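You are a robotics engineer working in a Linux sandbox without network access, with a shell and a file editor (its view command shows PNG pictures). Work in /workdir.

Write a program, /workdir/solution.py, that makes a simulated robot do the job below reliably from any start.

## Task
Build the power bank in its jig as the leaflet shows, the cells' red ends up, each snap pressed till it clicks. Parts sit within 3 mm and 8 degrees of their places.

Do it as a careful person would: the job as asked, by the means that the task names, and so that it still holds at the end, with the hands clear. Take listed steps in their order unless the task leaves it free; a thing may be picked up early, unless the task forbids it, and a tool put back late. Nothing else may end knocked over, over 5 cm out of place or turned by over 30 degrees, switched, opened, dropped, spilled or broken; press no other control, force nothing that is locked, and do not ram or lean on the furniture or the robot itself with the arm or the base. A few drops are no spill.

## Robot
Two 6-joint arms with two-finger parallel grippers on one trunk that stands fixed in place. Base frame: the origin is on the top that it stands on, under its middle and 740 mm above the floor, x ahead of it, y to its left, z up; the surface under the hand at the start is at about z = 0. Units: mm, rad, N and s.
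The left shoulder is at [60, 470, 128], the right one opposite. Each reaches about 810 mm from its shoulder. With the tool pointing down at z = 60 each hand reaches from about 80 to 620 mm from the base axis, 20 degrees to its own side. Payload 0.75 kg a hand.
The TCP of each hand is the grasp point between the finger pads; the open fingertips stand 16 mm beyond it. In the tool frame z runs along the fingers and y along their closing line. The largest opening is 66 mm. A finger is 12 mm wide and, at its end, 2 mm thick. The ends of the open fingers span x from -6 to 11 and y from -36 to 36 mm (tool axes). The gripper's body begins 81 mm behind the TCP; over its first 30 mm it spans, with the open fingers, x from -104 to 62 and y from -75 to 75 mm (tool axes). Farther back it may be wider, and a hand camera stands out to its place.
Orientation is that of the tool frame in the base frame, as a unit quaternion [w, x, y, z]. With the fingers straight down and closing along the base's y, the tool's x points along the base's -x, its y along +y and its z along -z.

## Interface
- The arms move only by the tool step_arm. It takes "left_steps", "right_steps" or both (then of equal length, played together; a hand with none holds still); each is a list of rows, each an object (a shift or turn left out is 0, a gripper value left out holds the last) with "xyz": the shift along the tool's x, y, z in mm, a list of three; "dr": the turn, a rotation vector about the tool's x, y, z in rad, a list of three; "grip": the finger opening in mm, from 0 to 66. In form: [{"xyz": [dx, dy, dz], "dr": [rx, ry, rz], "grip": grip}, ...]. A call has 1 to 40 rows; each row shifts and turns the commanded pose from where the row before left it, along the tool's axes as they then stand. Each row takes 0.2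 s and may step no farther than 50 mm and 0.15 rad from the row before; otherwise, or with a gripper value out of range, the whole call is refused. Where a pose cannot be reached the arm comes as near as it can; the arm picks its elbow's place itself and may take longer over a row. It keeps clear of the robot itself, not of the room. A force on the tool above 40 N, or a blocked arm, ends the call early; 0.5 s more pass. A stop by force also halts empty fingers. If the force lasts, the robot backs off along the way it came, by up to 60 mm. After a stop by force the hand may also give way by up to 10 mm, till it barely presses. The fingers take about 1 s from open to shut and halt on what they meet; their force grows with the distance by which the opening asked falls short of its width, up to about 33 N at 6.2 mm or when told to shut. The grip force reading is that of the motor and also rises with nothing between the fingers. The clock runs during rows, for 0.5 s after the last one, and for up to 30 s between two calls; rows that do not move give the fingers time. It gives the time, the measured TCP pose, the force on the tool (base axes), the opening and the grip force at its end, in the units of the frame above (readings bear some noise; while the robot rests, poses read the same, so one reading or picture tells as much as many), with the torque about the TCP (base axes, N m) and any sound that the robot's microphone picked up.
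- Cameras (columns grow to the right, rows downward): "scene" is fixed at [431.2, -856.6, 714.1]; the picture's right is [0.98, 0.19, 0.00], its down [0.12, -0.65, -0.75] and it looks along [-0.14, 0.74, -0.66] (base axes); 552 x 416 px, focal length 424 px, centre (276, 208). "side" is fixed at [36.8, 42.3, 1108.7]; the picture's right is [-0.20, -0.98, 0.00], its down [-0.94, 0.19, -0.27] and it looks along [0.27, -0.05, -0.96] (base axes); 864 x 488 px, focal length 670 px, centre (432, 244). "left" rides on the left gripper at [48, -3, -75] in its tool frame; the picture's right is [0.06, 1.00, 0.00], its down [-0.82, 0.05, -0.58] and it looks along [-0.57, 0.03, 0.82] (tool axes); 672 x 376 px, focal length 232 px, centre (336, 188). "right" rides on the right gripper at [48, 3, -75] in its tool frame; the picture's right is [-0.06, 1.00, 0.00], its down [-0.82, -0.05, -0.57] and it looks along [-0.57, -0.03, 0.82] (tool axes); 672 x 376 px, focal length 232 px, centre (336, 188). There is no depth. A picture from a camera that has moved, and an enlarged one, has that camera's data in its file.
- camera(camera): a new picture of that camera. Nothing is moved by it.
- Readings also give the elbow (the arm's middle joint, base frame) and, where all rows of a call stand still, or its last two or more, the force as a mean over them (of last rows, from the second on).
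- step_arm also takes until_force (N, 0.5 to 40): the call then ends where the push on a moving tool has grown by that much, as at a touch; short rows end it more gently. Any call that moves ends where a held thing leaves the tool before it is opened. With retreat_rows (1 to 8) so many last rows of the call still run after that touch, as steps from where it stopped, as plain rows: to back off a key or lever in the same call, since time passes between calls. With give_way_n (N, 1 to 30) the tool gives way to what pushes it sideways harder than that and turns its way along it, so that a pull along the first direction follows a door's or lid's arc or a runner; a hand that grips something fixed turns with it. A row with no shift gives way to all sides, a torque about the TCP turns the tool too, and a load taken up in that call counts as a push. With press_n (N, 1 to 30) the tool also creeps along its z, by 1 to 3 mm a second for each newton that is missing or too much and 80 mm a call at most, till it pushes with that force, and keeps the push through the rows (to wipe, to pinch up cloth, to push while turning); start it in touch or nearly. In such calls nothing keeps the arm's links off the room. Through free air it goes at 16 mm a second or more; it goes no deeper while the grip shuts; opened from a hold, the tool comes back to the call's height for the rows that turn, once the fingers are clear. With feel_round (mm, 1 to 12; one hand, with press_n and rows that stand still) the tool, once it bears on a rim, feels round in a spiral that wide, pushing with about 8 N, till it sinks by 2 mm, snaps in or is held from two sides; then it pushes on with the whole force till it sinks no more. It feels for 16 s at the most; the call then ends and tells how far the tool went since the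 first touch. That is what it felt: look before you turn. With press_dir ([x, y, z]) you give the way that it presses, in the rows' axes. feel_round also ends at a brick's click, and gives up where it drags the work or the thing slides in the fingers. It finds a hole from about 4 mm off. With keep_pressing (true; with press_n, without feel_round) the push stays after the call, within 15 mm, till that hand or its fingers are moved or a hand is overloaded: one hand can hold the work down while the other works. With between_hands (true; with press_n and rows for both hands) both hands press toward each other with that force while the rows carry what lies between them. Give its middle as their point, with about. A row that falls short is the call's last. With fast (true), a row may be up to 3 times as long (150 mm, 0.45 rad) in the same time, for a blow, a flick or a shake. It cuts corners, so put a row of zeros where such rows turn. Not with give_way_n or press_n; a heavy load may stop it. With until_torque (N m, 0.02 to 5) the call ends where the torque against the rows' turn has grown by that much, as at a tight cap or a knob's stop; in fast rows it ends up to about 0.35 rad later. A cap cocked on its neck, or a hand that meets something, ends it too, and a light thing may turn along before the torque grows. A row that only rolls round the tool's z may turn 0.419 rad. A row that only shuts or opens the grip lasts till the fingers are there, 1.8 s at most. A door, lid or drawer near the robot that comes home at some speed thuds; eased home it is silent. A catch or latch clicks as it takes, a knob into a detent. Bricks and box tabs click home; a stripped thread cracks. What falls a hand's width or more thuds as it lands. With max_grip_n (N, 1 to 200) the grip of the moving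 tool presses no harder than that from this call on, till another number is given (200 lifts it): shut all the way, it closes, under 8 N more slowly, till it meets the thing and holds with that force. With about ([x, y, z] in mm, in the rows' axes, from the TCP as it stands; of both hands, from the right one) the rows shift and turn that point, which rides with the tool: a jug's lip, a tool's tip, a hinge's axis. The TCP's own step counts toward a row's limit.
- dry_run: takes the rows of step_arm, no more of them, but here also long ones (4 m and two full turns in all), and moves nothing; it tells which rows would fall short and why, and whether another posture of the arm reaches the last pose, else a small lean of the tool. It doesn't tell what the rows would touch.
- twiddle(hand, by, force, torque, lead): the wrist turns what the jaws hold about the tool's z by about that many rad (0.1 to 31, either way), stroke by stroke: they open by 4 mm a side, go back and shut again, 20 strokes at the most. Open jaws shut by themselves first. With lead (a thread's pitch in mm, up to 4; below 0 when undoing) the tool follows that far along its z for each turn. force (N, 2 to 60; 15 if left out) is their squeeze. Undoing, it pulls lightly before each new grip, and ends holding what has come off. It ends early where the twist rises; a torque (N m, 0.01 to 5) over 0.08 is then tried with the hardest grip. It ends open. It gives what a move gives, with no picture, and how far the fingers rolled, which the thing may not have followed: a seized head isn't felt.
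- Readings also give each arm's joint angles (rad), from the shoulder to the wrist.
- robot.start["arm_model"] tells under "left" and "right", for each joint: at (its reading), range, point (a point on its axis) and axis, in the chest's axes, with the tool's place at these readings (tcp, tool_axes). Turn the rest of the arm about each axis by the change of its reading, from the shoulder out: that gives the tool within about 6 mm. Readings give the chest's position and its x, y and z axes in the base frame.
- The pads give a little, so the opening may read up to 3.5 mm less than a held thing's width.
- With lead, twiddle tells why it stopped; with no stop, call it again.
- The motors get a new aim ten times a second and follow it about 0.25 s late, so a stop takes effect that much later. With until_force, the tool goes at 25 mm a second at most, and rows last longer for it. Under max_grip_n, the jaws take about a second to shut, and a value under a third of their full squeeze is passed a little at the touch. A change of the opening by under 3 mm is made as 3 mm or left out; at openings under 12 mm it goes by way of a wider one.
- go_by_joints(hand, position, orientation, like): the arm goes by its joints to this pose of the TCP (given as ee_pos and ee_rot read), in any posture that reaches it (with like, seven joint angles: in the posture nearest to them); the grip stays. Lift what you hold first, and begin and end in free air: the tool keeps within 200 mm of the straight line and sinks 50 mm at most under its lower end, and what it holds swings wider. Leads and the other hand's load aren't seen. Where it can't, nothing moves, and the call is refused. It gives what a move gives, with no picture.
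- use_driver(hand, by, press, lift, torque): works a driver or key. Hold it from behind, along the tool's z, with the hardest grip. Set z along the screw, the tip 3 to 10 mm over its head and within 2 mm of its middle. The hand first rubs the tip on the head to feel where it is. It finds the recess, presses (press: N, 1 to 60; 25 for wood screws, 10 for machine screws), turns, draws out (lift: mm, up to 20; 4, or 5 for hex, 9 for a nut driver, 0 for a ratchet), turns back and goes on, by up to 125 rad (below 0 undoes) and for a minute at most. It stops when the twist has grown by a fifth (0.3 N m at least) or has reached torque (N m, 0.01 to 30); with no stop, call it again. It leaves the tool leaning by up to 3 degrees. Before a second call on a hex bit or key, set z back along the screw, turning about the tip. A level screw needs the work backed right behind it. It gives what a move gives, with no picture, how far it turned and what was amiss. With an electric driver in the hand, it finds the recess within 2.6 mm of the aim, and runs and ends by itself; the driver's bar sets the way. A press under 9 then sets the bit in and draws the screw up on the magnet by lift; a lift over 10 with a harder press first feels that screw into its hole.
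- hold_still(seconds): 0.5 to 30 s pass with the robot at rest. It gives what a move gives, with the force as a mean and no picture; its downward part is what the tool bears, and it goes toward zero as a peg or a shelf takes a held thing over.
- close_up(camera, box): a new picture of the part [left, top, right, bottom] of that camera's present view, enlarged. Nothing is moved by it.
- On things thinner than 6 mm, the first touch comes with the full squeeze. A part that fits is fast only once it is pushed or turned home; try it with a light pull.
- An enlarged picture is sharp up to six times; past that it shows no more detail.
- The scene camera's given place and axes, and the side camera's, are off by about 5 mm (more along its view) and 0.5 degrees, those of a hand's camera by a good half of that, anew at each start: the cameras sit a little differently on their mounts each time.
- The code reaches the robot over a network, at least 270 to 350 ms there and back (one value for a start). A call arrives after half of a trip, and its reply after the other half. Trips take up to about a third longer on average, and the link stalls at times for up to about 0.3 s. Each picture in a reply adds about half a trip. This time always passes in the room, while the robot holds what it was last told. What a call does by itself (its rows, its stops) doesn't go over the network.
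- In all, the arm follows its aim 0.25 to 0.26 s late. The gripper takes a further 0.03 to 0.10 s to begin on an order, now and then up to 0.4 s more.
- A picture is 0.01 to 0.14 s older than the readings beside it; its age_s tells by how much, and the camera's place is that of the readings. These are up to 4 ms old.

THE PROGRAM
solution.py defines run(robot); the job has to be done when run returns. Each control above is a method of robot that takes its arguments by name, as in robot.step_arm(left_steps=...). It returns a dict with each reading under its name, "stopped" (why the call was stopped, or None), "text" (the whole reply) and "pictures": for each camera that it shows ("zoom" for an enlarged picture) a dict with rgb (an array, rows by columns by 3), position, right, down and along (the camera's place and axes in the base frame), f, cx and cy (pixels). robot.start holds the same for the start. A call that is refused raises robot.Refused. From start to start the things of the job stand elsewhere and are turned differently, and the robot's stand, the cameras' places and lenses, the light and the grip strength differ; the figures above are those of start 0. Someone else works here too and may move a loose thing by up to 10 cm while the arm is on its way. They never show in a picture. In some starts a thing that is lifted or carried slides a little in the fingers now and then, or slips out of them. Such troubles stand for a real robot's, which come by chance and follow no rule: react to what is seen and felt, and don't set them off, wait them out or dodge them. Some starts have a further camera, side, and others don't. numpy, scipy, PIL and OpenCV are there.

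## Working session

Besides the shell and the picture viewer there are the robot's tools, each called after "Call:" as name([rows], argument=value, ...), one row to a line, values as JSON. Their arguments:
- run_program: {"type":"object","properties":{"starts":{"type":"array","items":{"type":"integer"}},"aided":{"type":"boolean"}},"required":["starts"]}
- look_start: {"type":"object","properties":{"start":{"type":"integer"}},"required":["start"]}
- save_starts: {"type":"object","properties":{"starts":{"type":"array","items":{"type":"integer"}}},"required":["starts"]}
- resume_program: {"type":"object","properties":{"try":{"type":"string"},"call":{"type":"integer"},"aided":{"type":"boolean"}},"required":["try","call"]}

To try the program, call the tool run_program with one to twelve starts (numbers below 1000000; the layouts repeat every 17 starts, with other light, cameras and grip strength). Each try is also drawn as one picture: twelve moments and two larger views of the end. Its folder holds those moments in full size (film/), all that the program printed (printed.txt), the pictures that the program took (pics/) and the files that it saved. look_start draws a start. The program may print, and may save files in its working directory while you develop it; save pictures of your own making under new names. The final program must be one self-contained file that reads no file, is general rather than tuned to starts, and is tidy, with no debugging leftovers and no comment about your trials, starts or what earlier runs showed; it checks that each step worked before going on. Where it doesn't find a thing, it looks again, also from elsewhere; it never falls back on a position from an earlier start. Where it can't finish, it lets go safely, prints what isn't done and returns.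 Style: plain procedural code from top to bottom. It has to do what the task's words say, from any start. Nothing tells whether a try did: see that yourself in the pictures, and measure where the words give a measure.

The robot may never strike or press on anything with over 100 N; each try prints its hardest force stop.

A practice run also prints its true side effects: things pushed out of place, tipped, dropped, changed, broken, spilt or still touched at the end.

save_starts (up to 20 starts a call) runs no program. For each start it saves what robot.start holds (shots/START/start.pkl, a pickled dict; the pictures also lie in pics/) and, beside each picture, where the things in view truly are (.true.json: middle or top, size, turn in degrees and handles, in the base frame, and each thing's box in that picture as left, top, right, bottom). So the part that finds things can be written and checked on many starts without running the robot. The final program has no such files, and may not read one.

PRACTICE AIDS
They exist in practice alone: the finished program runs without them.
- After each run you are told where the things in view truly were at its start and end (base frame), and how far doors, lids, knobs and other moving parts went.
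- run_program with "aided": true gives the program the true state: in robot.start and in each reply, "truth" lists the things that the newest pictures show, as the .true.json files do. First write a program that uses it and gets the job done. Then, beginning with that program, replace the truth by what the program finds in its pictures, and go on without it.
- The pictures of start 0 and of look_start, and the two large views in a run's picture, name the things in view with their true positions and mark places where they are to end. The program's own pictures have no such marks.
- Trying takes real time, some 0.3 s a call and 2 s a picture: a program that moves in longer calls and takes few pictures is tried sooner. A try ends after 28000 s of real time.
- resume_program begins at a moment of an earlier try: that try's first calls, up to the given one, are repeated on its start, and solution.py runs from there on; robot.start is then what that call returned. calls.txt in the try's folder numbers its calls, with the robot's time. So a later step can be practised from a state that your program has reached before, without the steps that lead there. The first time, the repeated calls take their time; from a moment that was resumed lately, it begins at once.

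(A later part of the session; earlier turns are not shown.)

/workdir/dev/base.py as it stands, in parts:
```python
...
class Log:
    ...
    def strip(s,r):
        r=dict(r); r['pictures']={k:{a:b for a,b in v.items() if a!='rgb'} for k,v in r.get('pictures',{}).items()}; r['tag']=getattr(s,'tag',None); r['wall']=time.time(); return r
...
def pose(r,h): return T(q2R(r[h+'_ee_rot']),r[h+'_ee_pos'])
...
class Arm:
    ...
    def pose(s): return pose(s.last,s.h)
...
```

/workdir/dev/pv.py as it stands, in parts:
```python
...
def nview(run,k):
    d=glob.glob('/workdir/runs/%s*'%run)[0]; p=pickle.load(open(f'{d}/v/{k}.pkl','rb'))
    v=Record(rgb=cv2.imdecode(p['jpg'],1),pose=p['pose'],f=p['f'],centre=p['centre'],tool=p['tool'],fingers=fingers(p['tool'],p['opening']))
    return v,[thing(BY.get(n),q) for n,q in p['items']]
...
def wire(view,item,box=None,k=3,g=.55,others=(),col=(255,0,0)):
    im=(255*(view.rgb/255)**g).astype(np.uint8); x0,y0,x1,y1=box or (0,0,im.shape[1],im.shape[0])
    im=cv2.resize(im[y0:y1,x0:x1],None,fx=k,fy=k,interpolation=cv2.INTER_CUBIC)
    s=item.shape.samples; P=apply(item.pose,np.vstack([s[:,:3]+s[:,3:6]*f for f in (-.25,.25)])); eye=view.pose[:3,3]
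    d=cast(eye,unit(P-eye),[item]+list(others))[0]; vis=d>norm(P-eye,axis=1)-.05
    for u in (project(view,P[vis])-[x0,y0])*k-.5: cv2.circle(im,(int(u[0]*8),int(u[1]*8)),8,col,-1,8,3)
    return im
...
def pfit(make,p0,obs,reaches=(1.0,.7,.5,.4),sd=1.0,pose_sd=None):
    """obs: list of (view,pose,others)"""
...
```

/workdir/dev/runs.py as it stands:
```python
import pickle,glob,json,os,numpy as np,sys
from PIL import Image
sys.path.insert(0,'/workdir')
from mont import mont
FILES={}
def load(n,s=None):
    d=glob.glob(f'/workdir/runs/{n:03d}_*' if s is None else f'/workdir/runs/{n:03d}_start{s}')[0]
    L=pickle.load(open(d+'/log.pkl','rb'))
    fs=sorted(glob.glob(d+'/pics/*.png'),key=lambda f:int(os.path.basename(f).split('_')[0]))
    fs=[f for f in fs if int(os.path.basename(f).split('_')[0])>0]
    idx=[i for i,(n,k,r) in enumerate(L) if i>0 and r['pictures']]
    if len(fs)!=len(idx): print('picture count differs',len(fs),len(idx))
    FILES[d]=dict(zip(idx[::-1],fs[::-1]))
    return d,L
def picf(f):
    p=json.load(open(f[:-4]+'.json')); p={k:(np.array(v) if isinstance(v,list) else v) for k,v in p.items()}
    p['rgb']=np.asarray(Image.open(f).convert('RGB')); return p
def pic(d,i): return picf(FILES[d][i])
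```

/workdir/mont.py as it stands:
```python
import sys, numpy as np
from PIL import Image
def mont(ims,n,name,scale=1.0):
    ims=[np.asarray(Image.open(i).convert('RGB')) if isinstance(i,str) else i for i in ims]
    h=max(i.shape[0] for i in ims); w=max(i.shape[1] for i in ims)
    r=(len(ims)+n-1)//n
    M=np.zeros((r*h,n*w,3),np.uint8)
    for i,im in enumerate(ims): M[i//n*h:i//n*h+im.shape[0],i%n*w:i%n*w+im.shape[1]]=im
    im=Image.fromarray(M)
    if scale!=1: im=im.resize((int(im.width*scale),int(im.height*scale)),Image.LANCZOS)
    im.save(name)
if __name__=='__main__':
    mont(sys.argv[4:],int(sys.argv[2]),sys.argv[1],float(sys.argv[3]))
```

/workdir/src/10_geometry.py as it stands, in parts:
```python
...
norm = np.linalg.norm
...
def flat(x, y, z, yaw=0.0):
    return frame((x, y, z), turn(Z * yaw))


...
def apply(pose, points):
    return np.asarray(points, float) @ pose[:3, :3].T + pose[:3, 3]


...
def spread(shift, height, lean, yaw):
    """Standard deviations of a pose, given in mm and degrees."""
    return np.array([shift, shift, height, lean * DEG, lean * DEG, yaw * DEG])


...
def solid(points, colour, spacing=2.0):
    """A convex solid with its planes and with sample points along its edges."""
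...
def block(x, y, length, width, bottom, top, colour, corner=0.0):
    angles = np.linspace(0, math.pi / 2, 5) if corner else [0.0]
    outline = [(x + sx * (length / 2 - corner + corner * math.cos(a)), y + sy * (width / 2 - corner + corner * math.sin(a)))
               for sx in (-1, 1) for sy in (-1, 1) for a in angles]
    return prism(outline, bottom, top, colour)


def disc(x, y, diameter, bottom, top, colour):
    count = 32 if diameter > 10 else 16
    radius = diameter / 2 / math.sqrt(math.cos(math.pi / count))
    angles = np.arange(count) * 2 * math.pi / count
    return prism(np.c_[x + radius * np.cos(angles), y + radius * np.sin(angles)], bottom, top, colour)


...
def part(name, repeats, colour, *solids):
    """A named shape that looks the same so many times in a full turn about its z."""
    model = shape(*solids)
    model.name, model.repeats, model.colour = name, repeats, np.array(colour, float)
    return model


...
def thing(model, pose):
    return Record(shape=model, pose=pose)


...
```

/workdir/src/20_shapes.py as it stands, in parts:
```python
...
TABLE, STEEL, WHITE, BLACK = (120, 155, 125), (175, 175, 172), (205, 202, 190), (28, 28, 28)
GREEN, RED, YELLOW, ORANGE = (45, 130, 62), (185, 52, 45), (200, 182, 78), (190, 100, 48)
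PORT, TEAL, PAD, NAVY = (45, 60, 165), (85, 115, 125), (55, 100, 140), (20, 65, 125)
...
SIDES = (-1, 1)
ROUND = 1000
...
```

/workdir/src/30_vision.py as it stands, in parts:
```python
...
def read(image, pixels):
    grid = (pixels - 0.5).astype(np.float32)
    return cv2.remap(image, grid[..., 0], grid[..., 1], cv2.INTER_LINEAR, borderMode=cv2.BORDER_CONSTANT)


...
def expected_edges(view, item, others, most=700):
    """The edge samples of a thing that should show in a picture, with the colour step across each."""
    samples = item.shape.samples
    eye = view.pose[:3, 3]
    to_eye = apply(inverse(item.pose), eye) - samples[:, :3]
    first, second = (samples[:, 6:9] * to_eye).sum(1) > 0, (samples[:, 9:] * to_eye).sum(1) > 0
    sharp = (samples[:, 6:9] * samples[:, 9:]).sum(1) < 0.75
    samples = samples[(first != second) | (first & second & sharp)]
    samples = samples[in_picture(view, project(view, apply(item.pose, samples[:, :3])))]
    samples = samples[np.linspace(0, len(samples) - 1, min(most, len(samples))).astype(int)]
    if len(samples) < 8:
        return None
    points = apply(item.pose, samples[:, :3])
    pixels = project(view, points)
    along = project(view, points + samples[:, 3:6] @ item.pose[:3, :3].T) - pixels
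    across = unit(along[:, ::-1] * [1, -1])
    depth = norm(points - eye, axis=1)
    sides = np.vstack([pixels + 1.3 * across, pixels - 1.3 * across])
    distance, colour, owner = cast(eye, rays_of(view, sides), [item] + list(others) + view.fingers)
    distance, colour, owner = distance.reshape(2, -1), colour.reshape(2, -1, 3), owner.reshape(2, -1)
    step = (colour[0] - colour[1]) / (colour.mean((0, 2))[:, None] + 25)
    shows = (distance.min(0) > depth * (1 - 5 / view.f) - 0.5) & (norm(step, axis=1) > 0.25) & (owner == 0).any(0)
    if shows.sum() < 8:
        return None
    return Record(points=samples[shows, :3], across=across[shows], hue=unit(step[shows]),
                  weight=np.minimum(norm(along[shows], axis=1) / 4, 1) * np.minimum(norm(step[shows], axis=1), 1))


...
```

View /workdir/view/a.png

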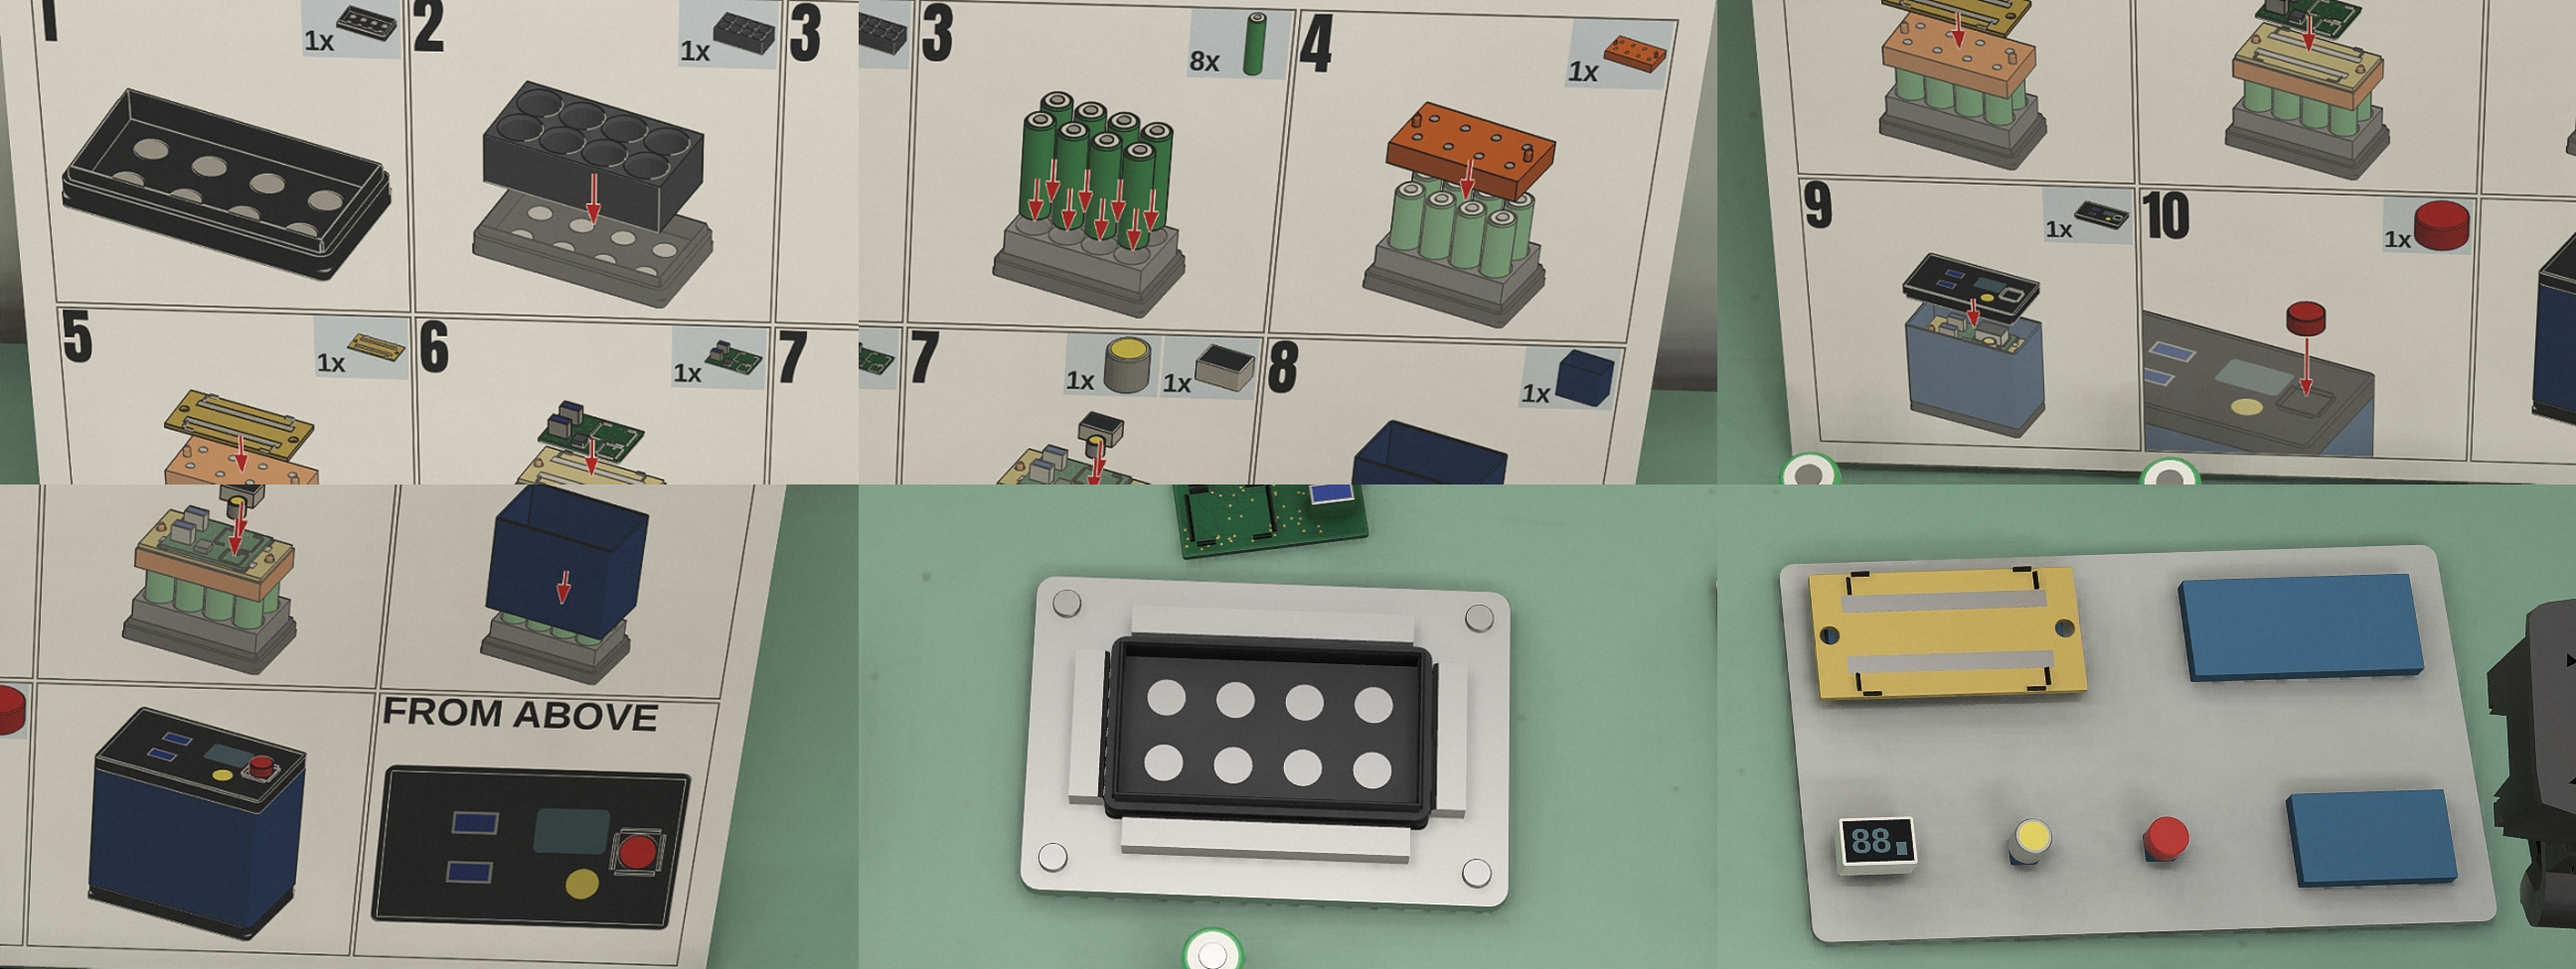

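```bash
cd /workdir && export OPENBLAS_NUM_THREADS=1; sed -n '345,362p' runs/018_start17/notes.txt | cut -c1-150; echo; grep -A22 "checkpoint step 5" runs/018_start21/notes.txt | cut -c1-150; echo;  grep -A14 "checkpoint step 3" runs/018_start24/notes.txt | cut -c1-150; cat > /tmp/a.py <<'E'
exec(open('/workdir/dev/vis.py').read())
d,L=load(18,24)
print(L[-1][1]); print(L[-1][2]['text']);print(L[-2][2]['text'])
d,L=load(18,21)
for i in range(len(L)-7,len(L)):
    r=L[i][2]; print(i,L[i][0],r.get('stopped'),r.get('heard'),r.get('left_opening'),r.get('left_gripper_force'),r.get('left_ee_pos'))
d,L=load(18,20)
print([(t['name'][:9],t['foot_top_z']) for t in L[485][2]['truth']])
E
python3 /tmp/a.py
```

```text
403 jig 0.66 78.83 [ 0.   0.2  0.   0.1  0.  -0. ] [0.1 0.4 0.2 0.3 0.1 0.1] #141
403 jig 0.66 78.83 [ 0.   0.2  0.   0.1  0.  -0. ] [0.1 0.4 0.2 0.3 0.1 0.1] #142
403   trim [-0.2  0.8 -0.9]
404   trim [ 0.1 -0.9 -4.2]
405   trim [-0.9 -0.9  5.4]
406   trim [ 1.  -0.2  1.2]
407   trim [-0.5 -0.2  2.1]
407 over [-0.3  0.6  6.6] [-0.9, -3.9, -1.9]
408 sunk [-0.1  0.  -1.1] [-0.4, 0.0, 4.4] []
409 sunk more [-0.1 -0.1 -1.3] [-2.8, -5.7, 3.5] []
409 down [-0.1 -0.1  0.7] [-2.8, -5.7, 3.5] []
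410 press 5 [-0.4  0.2  0.4] [-1.7, -0.2, 10.8] []
411 press 10 [-0.9  0.5  0.4] [-0.4, -1.9, 16.1] []
412 press 15 [-1.2  0.6  0.1] [0.6, 0.8, 19.5] []
413 press 20 [-1.2  1.  -0.7] [1.6, -0.5, 22.5] []
415 released []
417 jig 0.85 39.75 [-0.2  0.5 -1.   0.1 -0.2  0.2] [0.2 0.5 0.3 0.3 0.2 0.1] #143
418 seated 0.93 [ 0.2  0.5  1.7 -1.1 -0.2  0.1] #144

216 === checkpoint step 5 call 216 t 420.00 cpu 48
216 plan cell left 4.78 10.00 0 36.30
219 sight cell 0.43 0.56 [ 1.2  0.6  4.4 -0.  -0.1  0. ] #57
220   trim [-0.1  0.8 -1.1]
220 miss [ 0.4 -0.3 -1.2]
221 sight cell 0.42 0.56 [-0.1  0.1 -0.4 -0.  -0.1 -0.1] #58
222   trim [-0.4  0.2 -1.3]
223   trim [-0.3  0.1 -0.6]
223 miss [-0.3 -0.2 -0.5]
224 gripped 16.60 18.30 [ 0.1  0.4 -0.5]
226 held cell 0.64 54.22 [-1.6  0.   1.3  0.1 -1.2  0. ] #59
231 held cell 0.32 8.70 [ 0.2  0.2  0.1  0.4 -0.6  0.1] #60
Traceback (most recent call last):
  File "solution.py", line 1640, in run
    try: main(robot)
         ~~~~^^^^^^^
  File "solution.py", line 1652, in main
    install(scene,STEPS[k])
    ~~~~~~~^^^^^^^^^^^^^^^^
  File "solution.py", line 1588, in install
    put(scene, move.put, step)
    ~~~^^^^^^^^^^^^^^^^^^^^^^^
  File "solution.py", line 1503, in put

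169 === checkpoint step 3 call 169 t 363.40 cpu 44
169 plan cell right 3.91 10.00 0 36.30
172 sight cell 0.49 0.68 [ 0.4 -1.1  0.4  0.2 -0.3 -0. ] #37
173   trim [ 1.1 -0.7 -1.4]
174   trim [-0.7 -0.2 -2.2]
174 miss [-0.7 -0.4 -2.2]
175 sight cell 0.41 0.56 [-0.1 -0.  -0.2 -0.   0.   0.3] #38
176   trim [0.7 0.1 0.1]
176 miss [0.7 0.  0.2]
177 gripped 16.60 18.30 [ 1.1 -0.2 -0.3]
Traceback (most recent call last):
  File "solution.py", line 1640, in run
    try: main(robot)
         ~~~~^^^^^^^
  File "solution.py", line 1652, in main
{'right_steps': [{'xyz': [-8.242639833506855, -1.491313908408534, -22.566026891230663], 'dr': [0.00748273910180287, -0.04217622759508579, 6.373758127928111e-05]}, {'xyz': [-2.9151305154381038, -0.5343788030779787, -11.161936790291662], 'dr': [0.0013354858460849408, -0.007442613169939561, 4.139365595882305e-05]}, {'xyz': [-1.4501521528067374, -0.26935570176784046, -7.1913046141251], 'dr': [1.625782404894852e-05, -8.322907029360585e-06, 3.0766789392945254e-05]}, {'xyz': [-1.4498965637437176, -0.2692499916927788, -7.191215855464599], 'dr': [1.5619929732806016e-05, -8.455680364063771e-06, -0.00022298096146592137]}, {}]}
t: 382.0
left_ee_pos: [258.1, 470.5, 248.4]
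left_ee_rot: [0.003, -0.002, 1.0, 0.002]
left_force: [0.3, 0.1, -0.5]
left_wrist_torque: [0.03, 0.01, -0.02]
left_opening: 52.2
left_gripper_force: 0.1
left_joint angles: [0.0, -0.532, 0.0, 1.998, -0.003, 1.672, 0.002]
left_elbow: [-40.9, 469.9, 416.9]
right_ee_pos: [132.7, 56.3, 84.8]
right_ee_rot: [-0.08, 0.719, -0.688, -0.057]
right_force: [2.1, 7.2, 1.4]
right_wrist_torque: [-0.21, 0.02, -0.04]
right_opening: 0.0
right_gripper_force: 25.7
right_joint angles: [1.433, 0.527, 0.0, 1.302, 0.0, 1.117, -0.182]
right_elbow: [88.1, -270.2, 357.0]
right joints allow a turn about the tool's z of: [3.142, -2.793]
chest position: [0.0, 0.0, 128.0]
chest axes: [[1.0, 0.0, 0.0], [0.0, 1.0, 0.0], [0.0, 0.0, 1.0]]
stopped in row 5 (right hand): the held thing left the tool; the commanded pose is now the measured one
t: 379.4
left_ee_pos: [258.1, 470.5, 248.4]
left_ee_rot: [0.003, -0.002, 1.0, 0.002]
left_force: [0.2, -0.5, 0.0]
left_mean force: [0.31, 0.14, -0.13]
left_wrist_torque: [0.01, -0.02, -0.03]
left_opening: 52.2
left_gripper_force: 0.1
left_joint angles: [0.0, -0.532, 0.0, 1.998, -0.003, 1.672, 0.002]
left_elbow: [-40.9, 469.9, 416.9]
right_ee_pos: [133.3, 55.7, 63.6]
right_ee_rot: [-0.076, 0.719, -0.689, -0.055]
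right_force: [0.6, 2.0, 6.8]
right_mean force: [-0.16, 1.58, 6.05]
right_wrist_torque: [-0.29, 0.05, -0.03]
right_opening: 16.6
right_gripper_force: 33.2
right_joint angles: [1.433, 0.552, 0.0, 1.333, -0.002, 1.07, -0.182]
right_elbow: [88.9, -264.0, 352.1]
right joints allow a turn about the tool's z of: [3.142, -2.793]
chest position: [0.0, 0.0, 128.0]
chest axes: [[1.0, 0.0, 0.0], [0.0, 1.0, 0.0], [0.0, 0.0, 1.0]]
225 step_arm None None 16.6 32.3 [200.5, 411.4, 91.2]
226 close_up None None None None None
227 step_arm stopped in row 7 (left hand): the held thing left the tool; the commanded pose is now the measured one None 0.0 25.8 [215.0, 397.7, 171.5]
228 go_by_joints None None 0.0 25.4 [214.9, 397.7, 171.4]
229 step_arm None None 0.0 25.7 [330.5, 88.8, 163.5]
230 step_arm None None 0.0 26.1 [331.6, 89.2, 124.2]
231 close_up None None None None None
[('round cel', [10.0, 75.0]), ('round cel', [10.0, 75.0]), ('round cel', [10.0, 75.0]), ('round cel', [10.0, 75.0]), ('round cel', [10.0, 75.0]), ('round cel', [10.0, 75.0]), ('round cel', [10.0, 75.0]), ('round cel', [10.0, 75.0]), ('lower cel', [10.0, 36.0]), ('upper cel', [63.0, 85.0]), ('contact p', [78.0, 83.0]), ('charging ', [81.0, 96.0]), ('charge di', [84.0, 95.0]), ('torch emi', [84.0, 95.0]), ('blue slee', [0.0, 57.0]), ('top cap', [0.0, 15.0])]
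```

```bash
cd /workdir && export OPENBLAS_NUM_THREADS=1
python3 mont.py view/a.png 3 1 runs/018_start20/v/{17,18,19,26,96,165,166,167,150}.jpg
```

```text
(no output)
```

View /workdir/view/a.png

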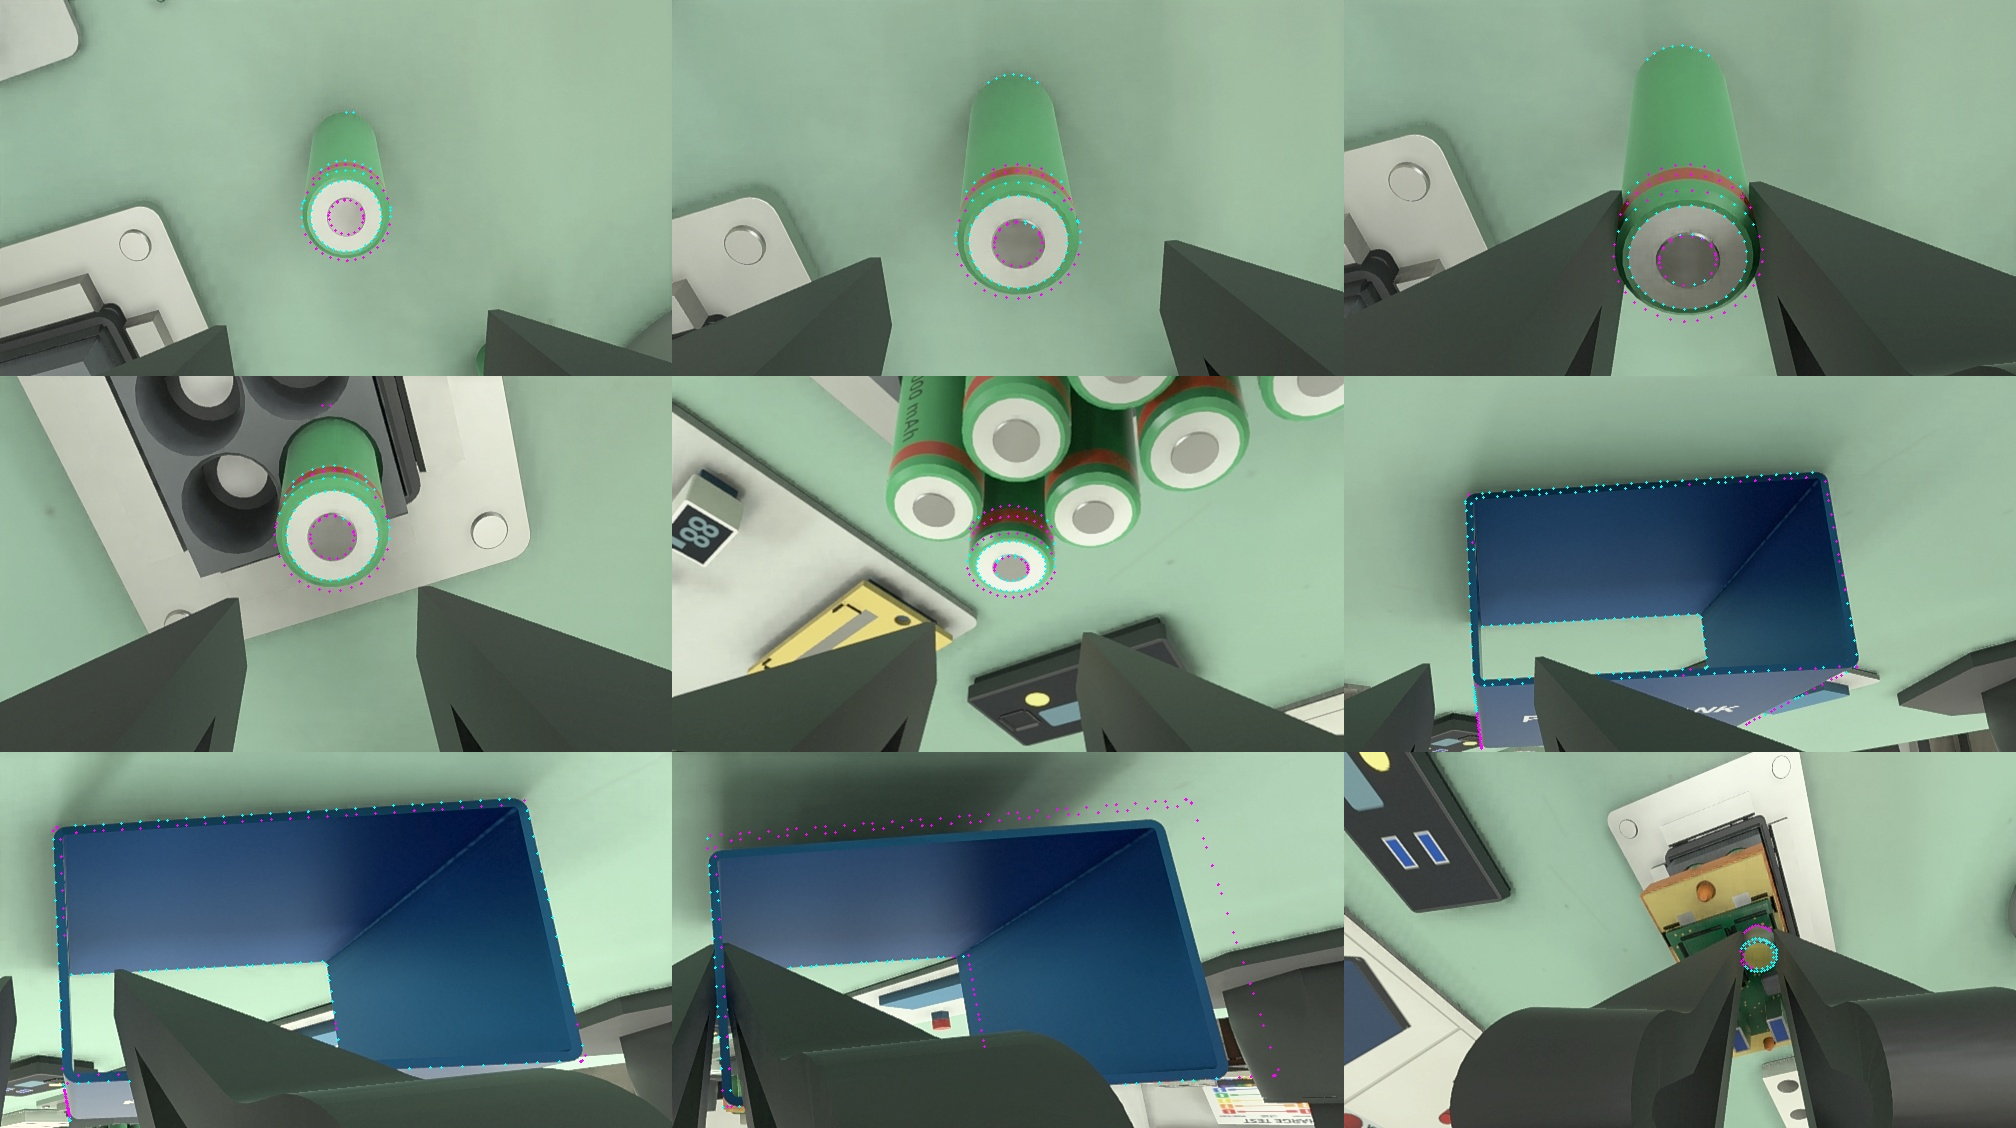

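```bash
cd /workdir && export OPENBLAS_NUM_THREADS=1; cat > /tmp/sub.py <<'E'
def sub(f,a,b):
    f='/workdir/'+f; s=open(f).read(); assert s.count(a)==1,(f,s.count(a),a); open(f,'w').write(s.replace(a,b))
E
cp /tmp/sub.py dev/sub.py; python3 - <<'E'
exec(open('/workdir/dev/sub.py').read())
sub('src/30_vision.py',"""    shows = (distance.min(0) > depth * (1 - 5 / view.f) - 0.5) & (norm(step, axis=1) > 0.25) & (owner == 0).any(0)
""","""    nearer = distance < depth * (1 - 5 / view.f) - 0.5
    hidden = nearer.all(0) | (nearer & (owner != 0)).any(0)
    shows = ~hidden & (norm(step, axis=1) > 0.25) & (owner == 0).any(0)
""")
E
cat > /tmp/a.py <<'E'
exec(open('/workdir/dev/pv.py').read())
def cone(d0,d1,z0,z1,col):
    a=np.arange(32)*np.pi/16; k=.5/math.sqrt(math.cos(math.pi/32))
    return solid([(k*d*math.cos(t),k*d*math.sin(t),z) for d,z in ((d0,z0),(d1,z1)) for t in a],col)
def make(d,dt,zt,zb,b0,b1,w,bt):
    return part('cell',ROUND,GREEN,disc(0,0,d,0,zb,GREEN),cone(d,dt,zb,zt,GREEN),disc(0,0,d+.1,b0,b1,(170,60,35)),disc(0,0,w,zt,zt+.1,WHITE),disc(0,0,bt,zt+.1,65,(120,120,118)))
import re
obs=[]
for s in (20,17,21):
    for l in open(f'/workdir/runs/018_start{s}/notes.txt'):
        if re.match(r'\d+ (sight|held) cell',l):
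            v,it=nview(f'018_start{s}',l.split('#')[1].strip()); obs.append((v,it[0].pose,[]))
obs=obs[::2][:36]
p=dict(d=18.3,dt=17,zt=64.3,zb=63,b0=57,b1=60,w=14.5,bt=7.6)
m,poses=pfit(make,p,obs,reaches=(1.5,1.2,1,.7,.5,.4,.3),sd=.3,pose_sd=spread(2,2,1,1))
mont([wire(obs[k][0],thing(m,poses[k]),(180,20,500,340),2) for k in (0,1,5,9,12,20)],3,'/workdir/view/a.png',1)
E
python3 /tmp/a.py
```

```text
3016 d=17.85(0.04), dt=16.35(0.06), zt=64.60(0.03), zb=63.56(0.04), b0=57.41(0.05), b1=61.11(0.04), w=14.60(0.04), bt=7.94(0.03)
```

View /workdir/view/a.png

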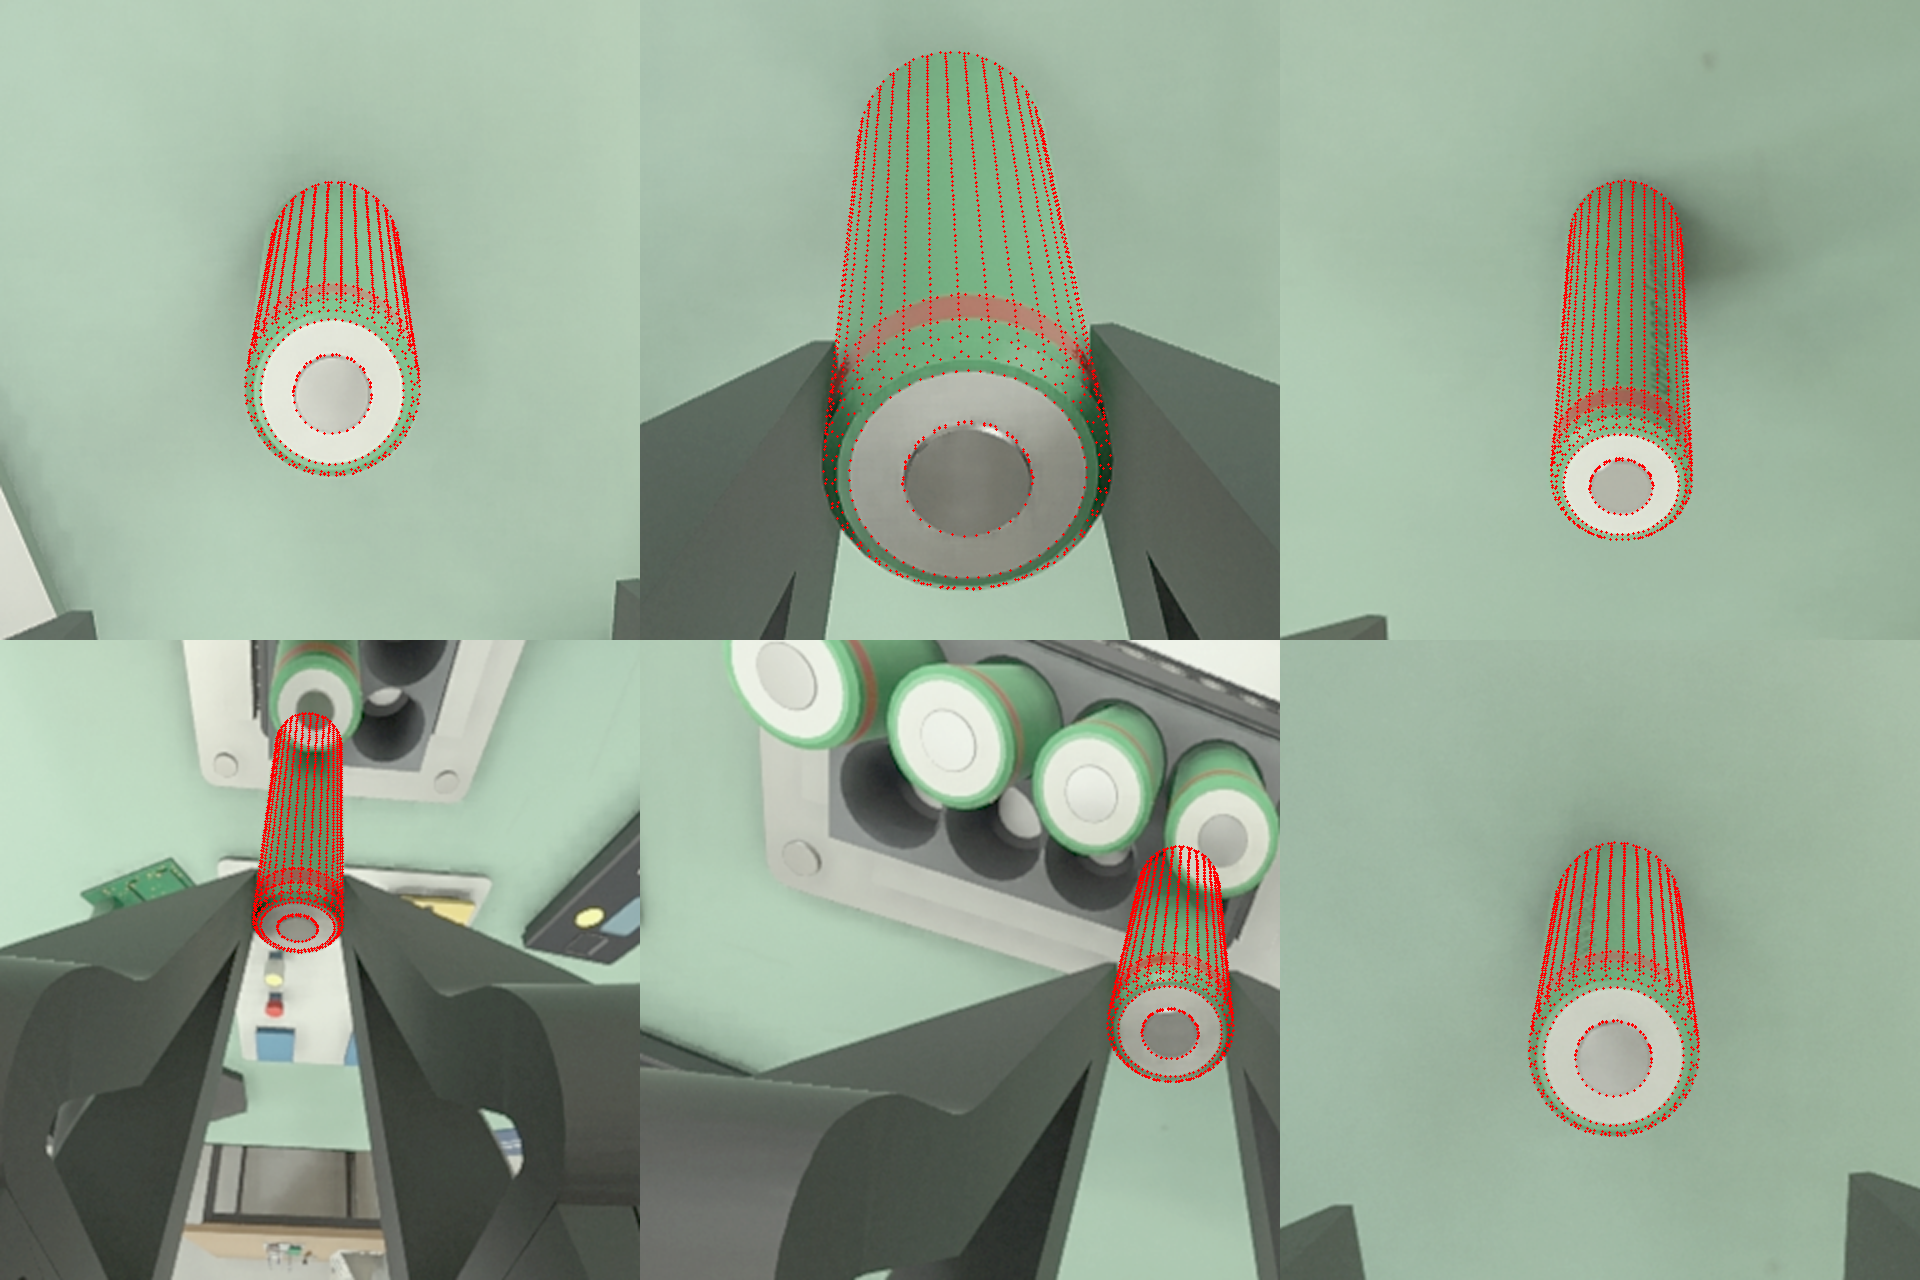

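```bash
cd /workdir && export OPENBLAS_NUM_THREADS=1; cat > /tmp/a.py <<'E'
exec(open('/workdir/dev/pv.py').read())
def cone(d0,d1,z0,z1,col):
    a=np.arange(32)*np.pi/16; k=.5/math.sqrt(math.cos(math.pi/32))
    return solid([(k*d*math.cos(t),k*d*math.sin(t),z) for d,z in ((d0,z0),(d1,z1)) for t in a],col)
def make(d,dt,zt,zb,b0,b1,w,bt,z0):
    return part('cell',ROUND,GREEN,disc(0,0,d,z0,zb,GREEN),cone(d,dt,zb,zt,GREEN),disc(0,0,d+.1,b0,b1,(170,60,35)),disc(0,0,w,zt,zt+.1,WHITE),disc(0,0,bt,zt+.1,65,(120,120,118)))
import re
obs=[]
for s in (20,17,21,24):
    for l in open(f'/workdir/runs/018_start{s}/notes.txt'):
        if re.match(r'\d+ (sight) cell',l):
            v,it=nview(f'018_start{s}',l.split('#')[1].strip()); q=it[0].pose; top=apply(q,[0,0,65]); eye=v.pose[:3,3]; top=eye+(top-eye)*(65-eye[2])/(top[2]-eye[2]); obs.append((v,flat(top[0],top[1],0),[]))
print(len(obs)); obs=obs[:44]
p=dict(d=18.2,dt=16.6,zt=64.6,zb=63.5,b0=57.3,b1=61,w=14.8,bt=8,z0=.3)
m,poses=pfit(make,p,obs,reaches=(1.5,1.2,1,.7,.5,.4,.3),sd=.5,pose_sd=spread(2,.001,.3,1))
def make(L,W,t,H,c):
    ws=[block(0,(W/2-t/2)*s,L-2*c,t,0,H,NAVY) for s in SIDES]+[block((L/2-t/2)*s,0,t,W-2*c,0,H,NAVY) for s in SIDES]
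    return part('s',1,NAVY,*ws)
obs=[]
for k in (165,166):
    v,it=nview('018_start20',k); obs.append((v,it[0].pose,[]))
m,poses=pfit(make,dict(L=100,W=57,t=1.5,H=84,c=1),obs,reaches=(1.5,1.2,1,.7,.5,.4,.3),sd=.5,pose_sd=spread(2,2,1,1))
mont([wire(obs[k][0],thing(m,poses[k]),None,2) for k in (0,1)],1,'/workdir/view/a.png',1)
E
python3 /tmp/a.py
```

```text
48
3856 d=18.20(0.01), dt=16.68(0.07), zt=64.67(0.03), zb=63.69(0.03), b0=57.41(0.04), b1=61.20(0.04), w=14.84(0.01), bt=8.11(0.02), z0=-1.14(0.13)
389 L=100.06(0.33), W=56.84(0.20), t=1.88(0.04), H=84.03(0.30), c=0.89(0.09)
```

View /workdir/view/a.png

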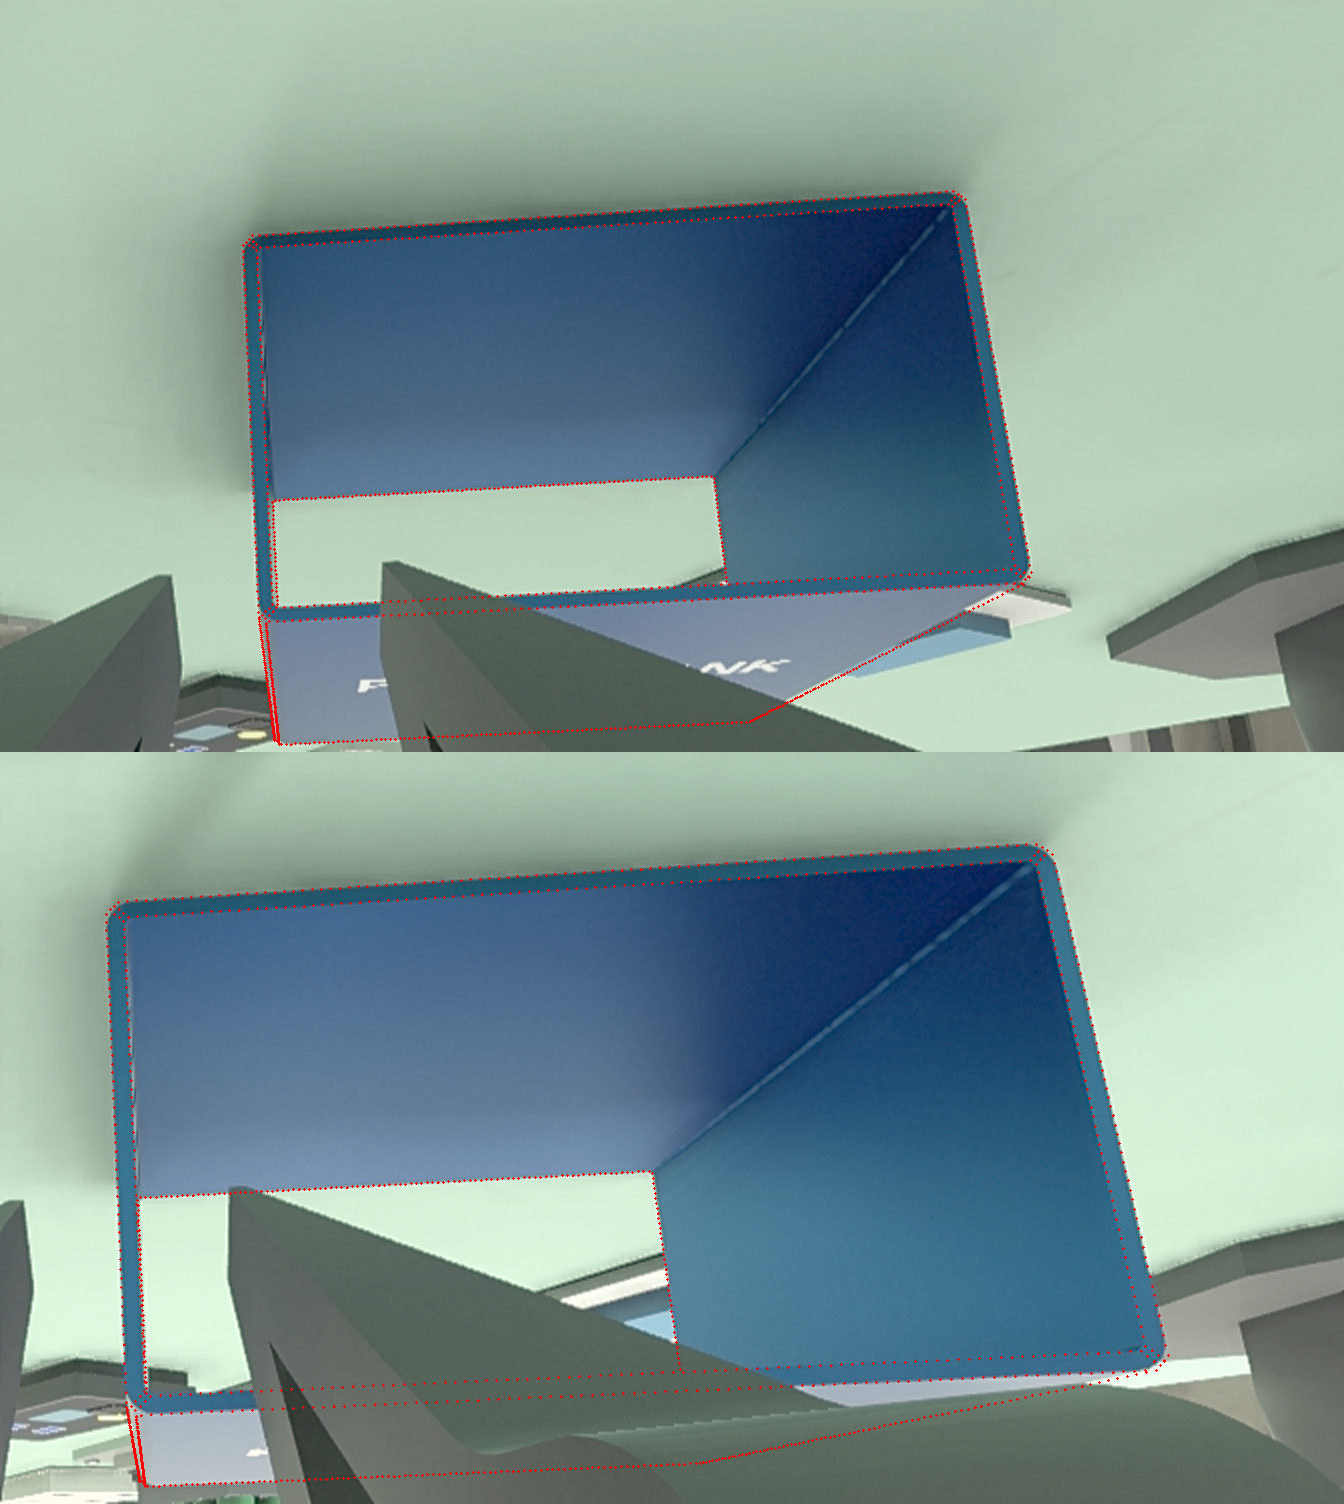

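```bash
cd /workdir && for s in 17 21 24; do grep -B100 -m1 "checkpoint step 1 " runs/018_start$s/notes.txt | grep "sight\|gripped\|held.*#3$\|sunk\|down\|press\|seated" | cut -c1-110; done; grep -h "down\|plan" runs/018_start17/notes.txt | cut -c1-70 | paste - - ; grep -A40 "checkpoint step 9" runs/018_start17/notes.txt | grep "sunk\|down\|press"
```

```text
70 sight lower spacer 0.85 0.92 [-0.7 -0.9  0.7  0.2 -0.5 -0.1] #1
72 sight lower spacer 0.89 0.96 [-0.5  0.2 -0.1 -0.   0.1 -0.1] #2
74 gripped 46.10 47 [1.3 0.1 0.1]
76 held lower spacer 0.90 358.26 [-0.5 -0.1  0.3  0.1 -0.1  0.4] #3
86 sunk [-1.1  0.2 -4.3] [0.0, 0.4, 1.4] []
87 down [-0.5 -0.8  4.2] [-0.5, 2.6, 8.2] []
88 press 5 [-0.5 -0.1  1.2] [0.2, -4.7, 13.7] []
89 press 10 [-0.3  1.3 -0.3] [2.0, -13.6, 15.8] []
90 press 15 [-0.4  1.4 -0.7] [5.8, -20.1, 18.5] []
91 press 20 [-0.4  1.4 -0.9] [5.8, -25.0, 20.0] []
96 seated 0.98 [-0.6  0.   0.5  0.1  0.2  0.2] #16
69 sight lower spacer 0.85 0.93 [ 0.3  0.8  1.1  0.2 -0.1 -0.2] #1
72 sight lower spacer 0.89 0.99 [ 0.  -0.2 -0.4 -0.   0.1 -0. ] #2
75 gripped 46.10 47 [-0.2  0.7  0.7]
77 held lower spacer 0.93 362.46 [ 0.4  0.1 -0.1 -0.  -0.1 -0. ] #3
89 sunk [ 0.9  0.2 -1.3] [0.6, 1.3, 2.1] []
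90 sunk more [-0.2 -0.2 -4.8] [-0.3, -0.1, 1.3] []
91 down [-0.3 -0.3 -0.2] [0.6, 1.6, 3.4] []
92 press 5 [-0.1 -0.2 -0.3] [-0.5, 1.1, 9.0] []
93 press 10 [ 0.1 -0.6 -0.6] [2.9, 10.6, 16.4] []
94 press 15 [ 0.1 -1.  -0.5] [0.7, 8.2, 19.7] []
95 press 20 [ 0.3 -1.5 -0.8] [5.8, 16.7, 21.2] []
100 seated 0.97 [-0.2  0.4  0.   0.  -0.2 -0.2] #16
72 sight lower spacer 0.82 0.91 [-0.   0.9  0.9  0.5 -0.3  0. ] #1
74 sight lower spacer 0.83 0.93 [-0.2 -0.1 -0.3 -0.   0.1 -0. ] #2
77 gripped 46.10 47 [-1.3  0.3  0.2]
79 held lower spacer 0.92 373.17 [ 0.1  0.   0.   0.1 -0.2  0.2] #3
92 sunk [-0.1 -1.5 -0.3] [-1.4, 6.4, 3.6] []
93 sunk more [-0.5  0.5 -4.5] [0.9, -1.5, 3.1] []
94 down [ 0.1 -0.4 -0.3] [-0.1, 0.0, 5.3] []
95 press 5 [ 0.3 -0.6 -0.4] [2.3, -8.5, 13.6] []
96 press 10 [ 0.4 -0.5 -0.5] [1.3, -3.0, 13.9] []
97 press 15 [ 0.4 -0.2 -0.6] [0.1, -4.1, 19.2] []
98 press 20 [ 0.3  0.3 -0.3] [1.2, -6.2, 22.3] []
103 seated 0.96 [-0.9 -0.3  0.   0.   0.2 -0.1] #16
66 plan lower spacer left 9.69 20.00 0 65	87 down [-0.5 -0.8  4.2] [-0.5, 2.6, 8.2] []
97 plan cell right 3.43 0.00 0 36.30	115 down [0.6 0.1 1.3] [0.4, -0.2, 12.1] []
125 plan cell right 3.82 0.00 0 36.30	147 down [-0.1  0.5  1.7] [-0.2, 0.3, 14.0] []
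157 plan cell right 3.94 10.00 0 36.30	174 down [-0.2  1.6  1.6] [2.2, 2.7, 13.5] []
184 plan cell right 3.96 0.00 0 36.30	203 down [ 1.4 -0.5  2.2] [1.6, 0.3, 9.9] []
213 plan cell right 7.12 20.00 0 36.30	232 down [2.  0.3 0.2] [1.5, 1.4, 2.9] []
242 plan cell left 10.28 30.00 14 36.30	261 down [-0.1 -0.  11.2] [0.3, -1.4, 3.2] []
266 plan cell left 11.19 30.00 14 36.30	290 down [-0.1 -0.6 13. ] [1.0, -1.3, 2.6] []
295 plan cell left 12.42 40.00 14 36.30	317 down [-0.6  0.4 11.9] [1.3, -2.6, 2.6] []
322 plan upper spacer left 7.89 30.00 0 65	346 down [-0.1 -0.3 -1. ] [-0.1, -1.2, 4.6] []
356 plan contact plate right 9.14 0.00 3 62	378 down [0.4 0.2 2. ] [4.0, 5.8, -0.4] []
383 plan charging circuit right 5.28 0.00 0 43	409 down [-0.1 -0.1  0.7] [-2.8, -5.7, 3.5] []
345 sunk [-0.3  0.7 -6.4] [-2.1, 4.0, 0.6] []
346 down [-0.1 -0.3 -1. ] [-0.1, -1.2, 4.6] []
347 press 5 [-0.2 -0.5 -1.2] [2.5, -6.9, 13.7] []
348 press 10 [-0.   1.9 -0.9] [0.1, -2.8, 16.2] []
349 press 15 [-0.4  3.8 -0.9] [4.0, -11.9, 23.0] []
350 press 20 [-0.4  4.9 -1.4] [0.9, -8.4, 24.8] []
```

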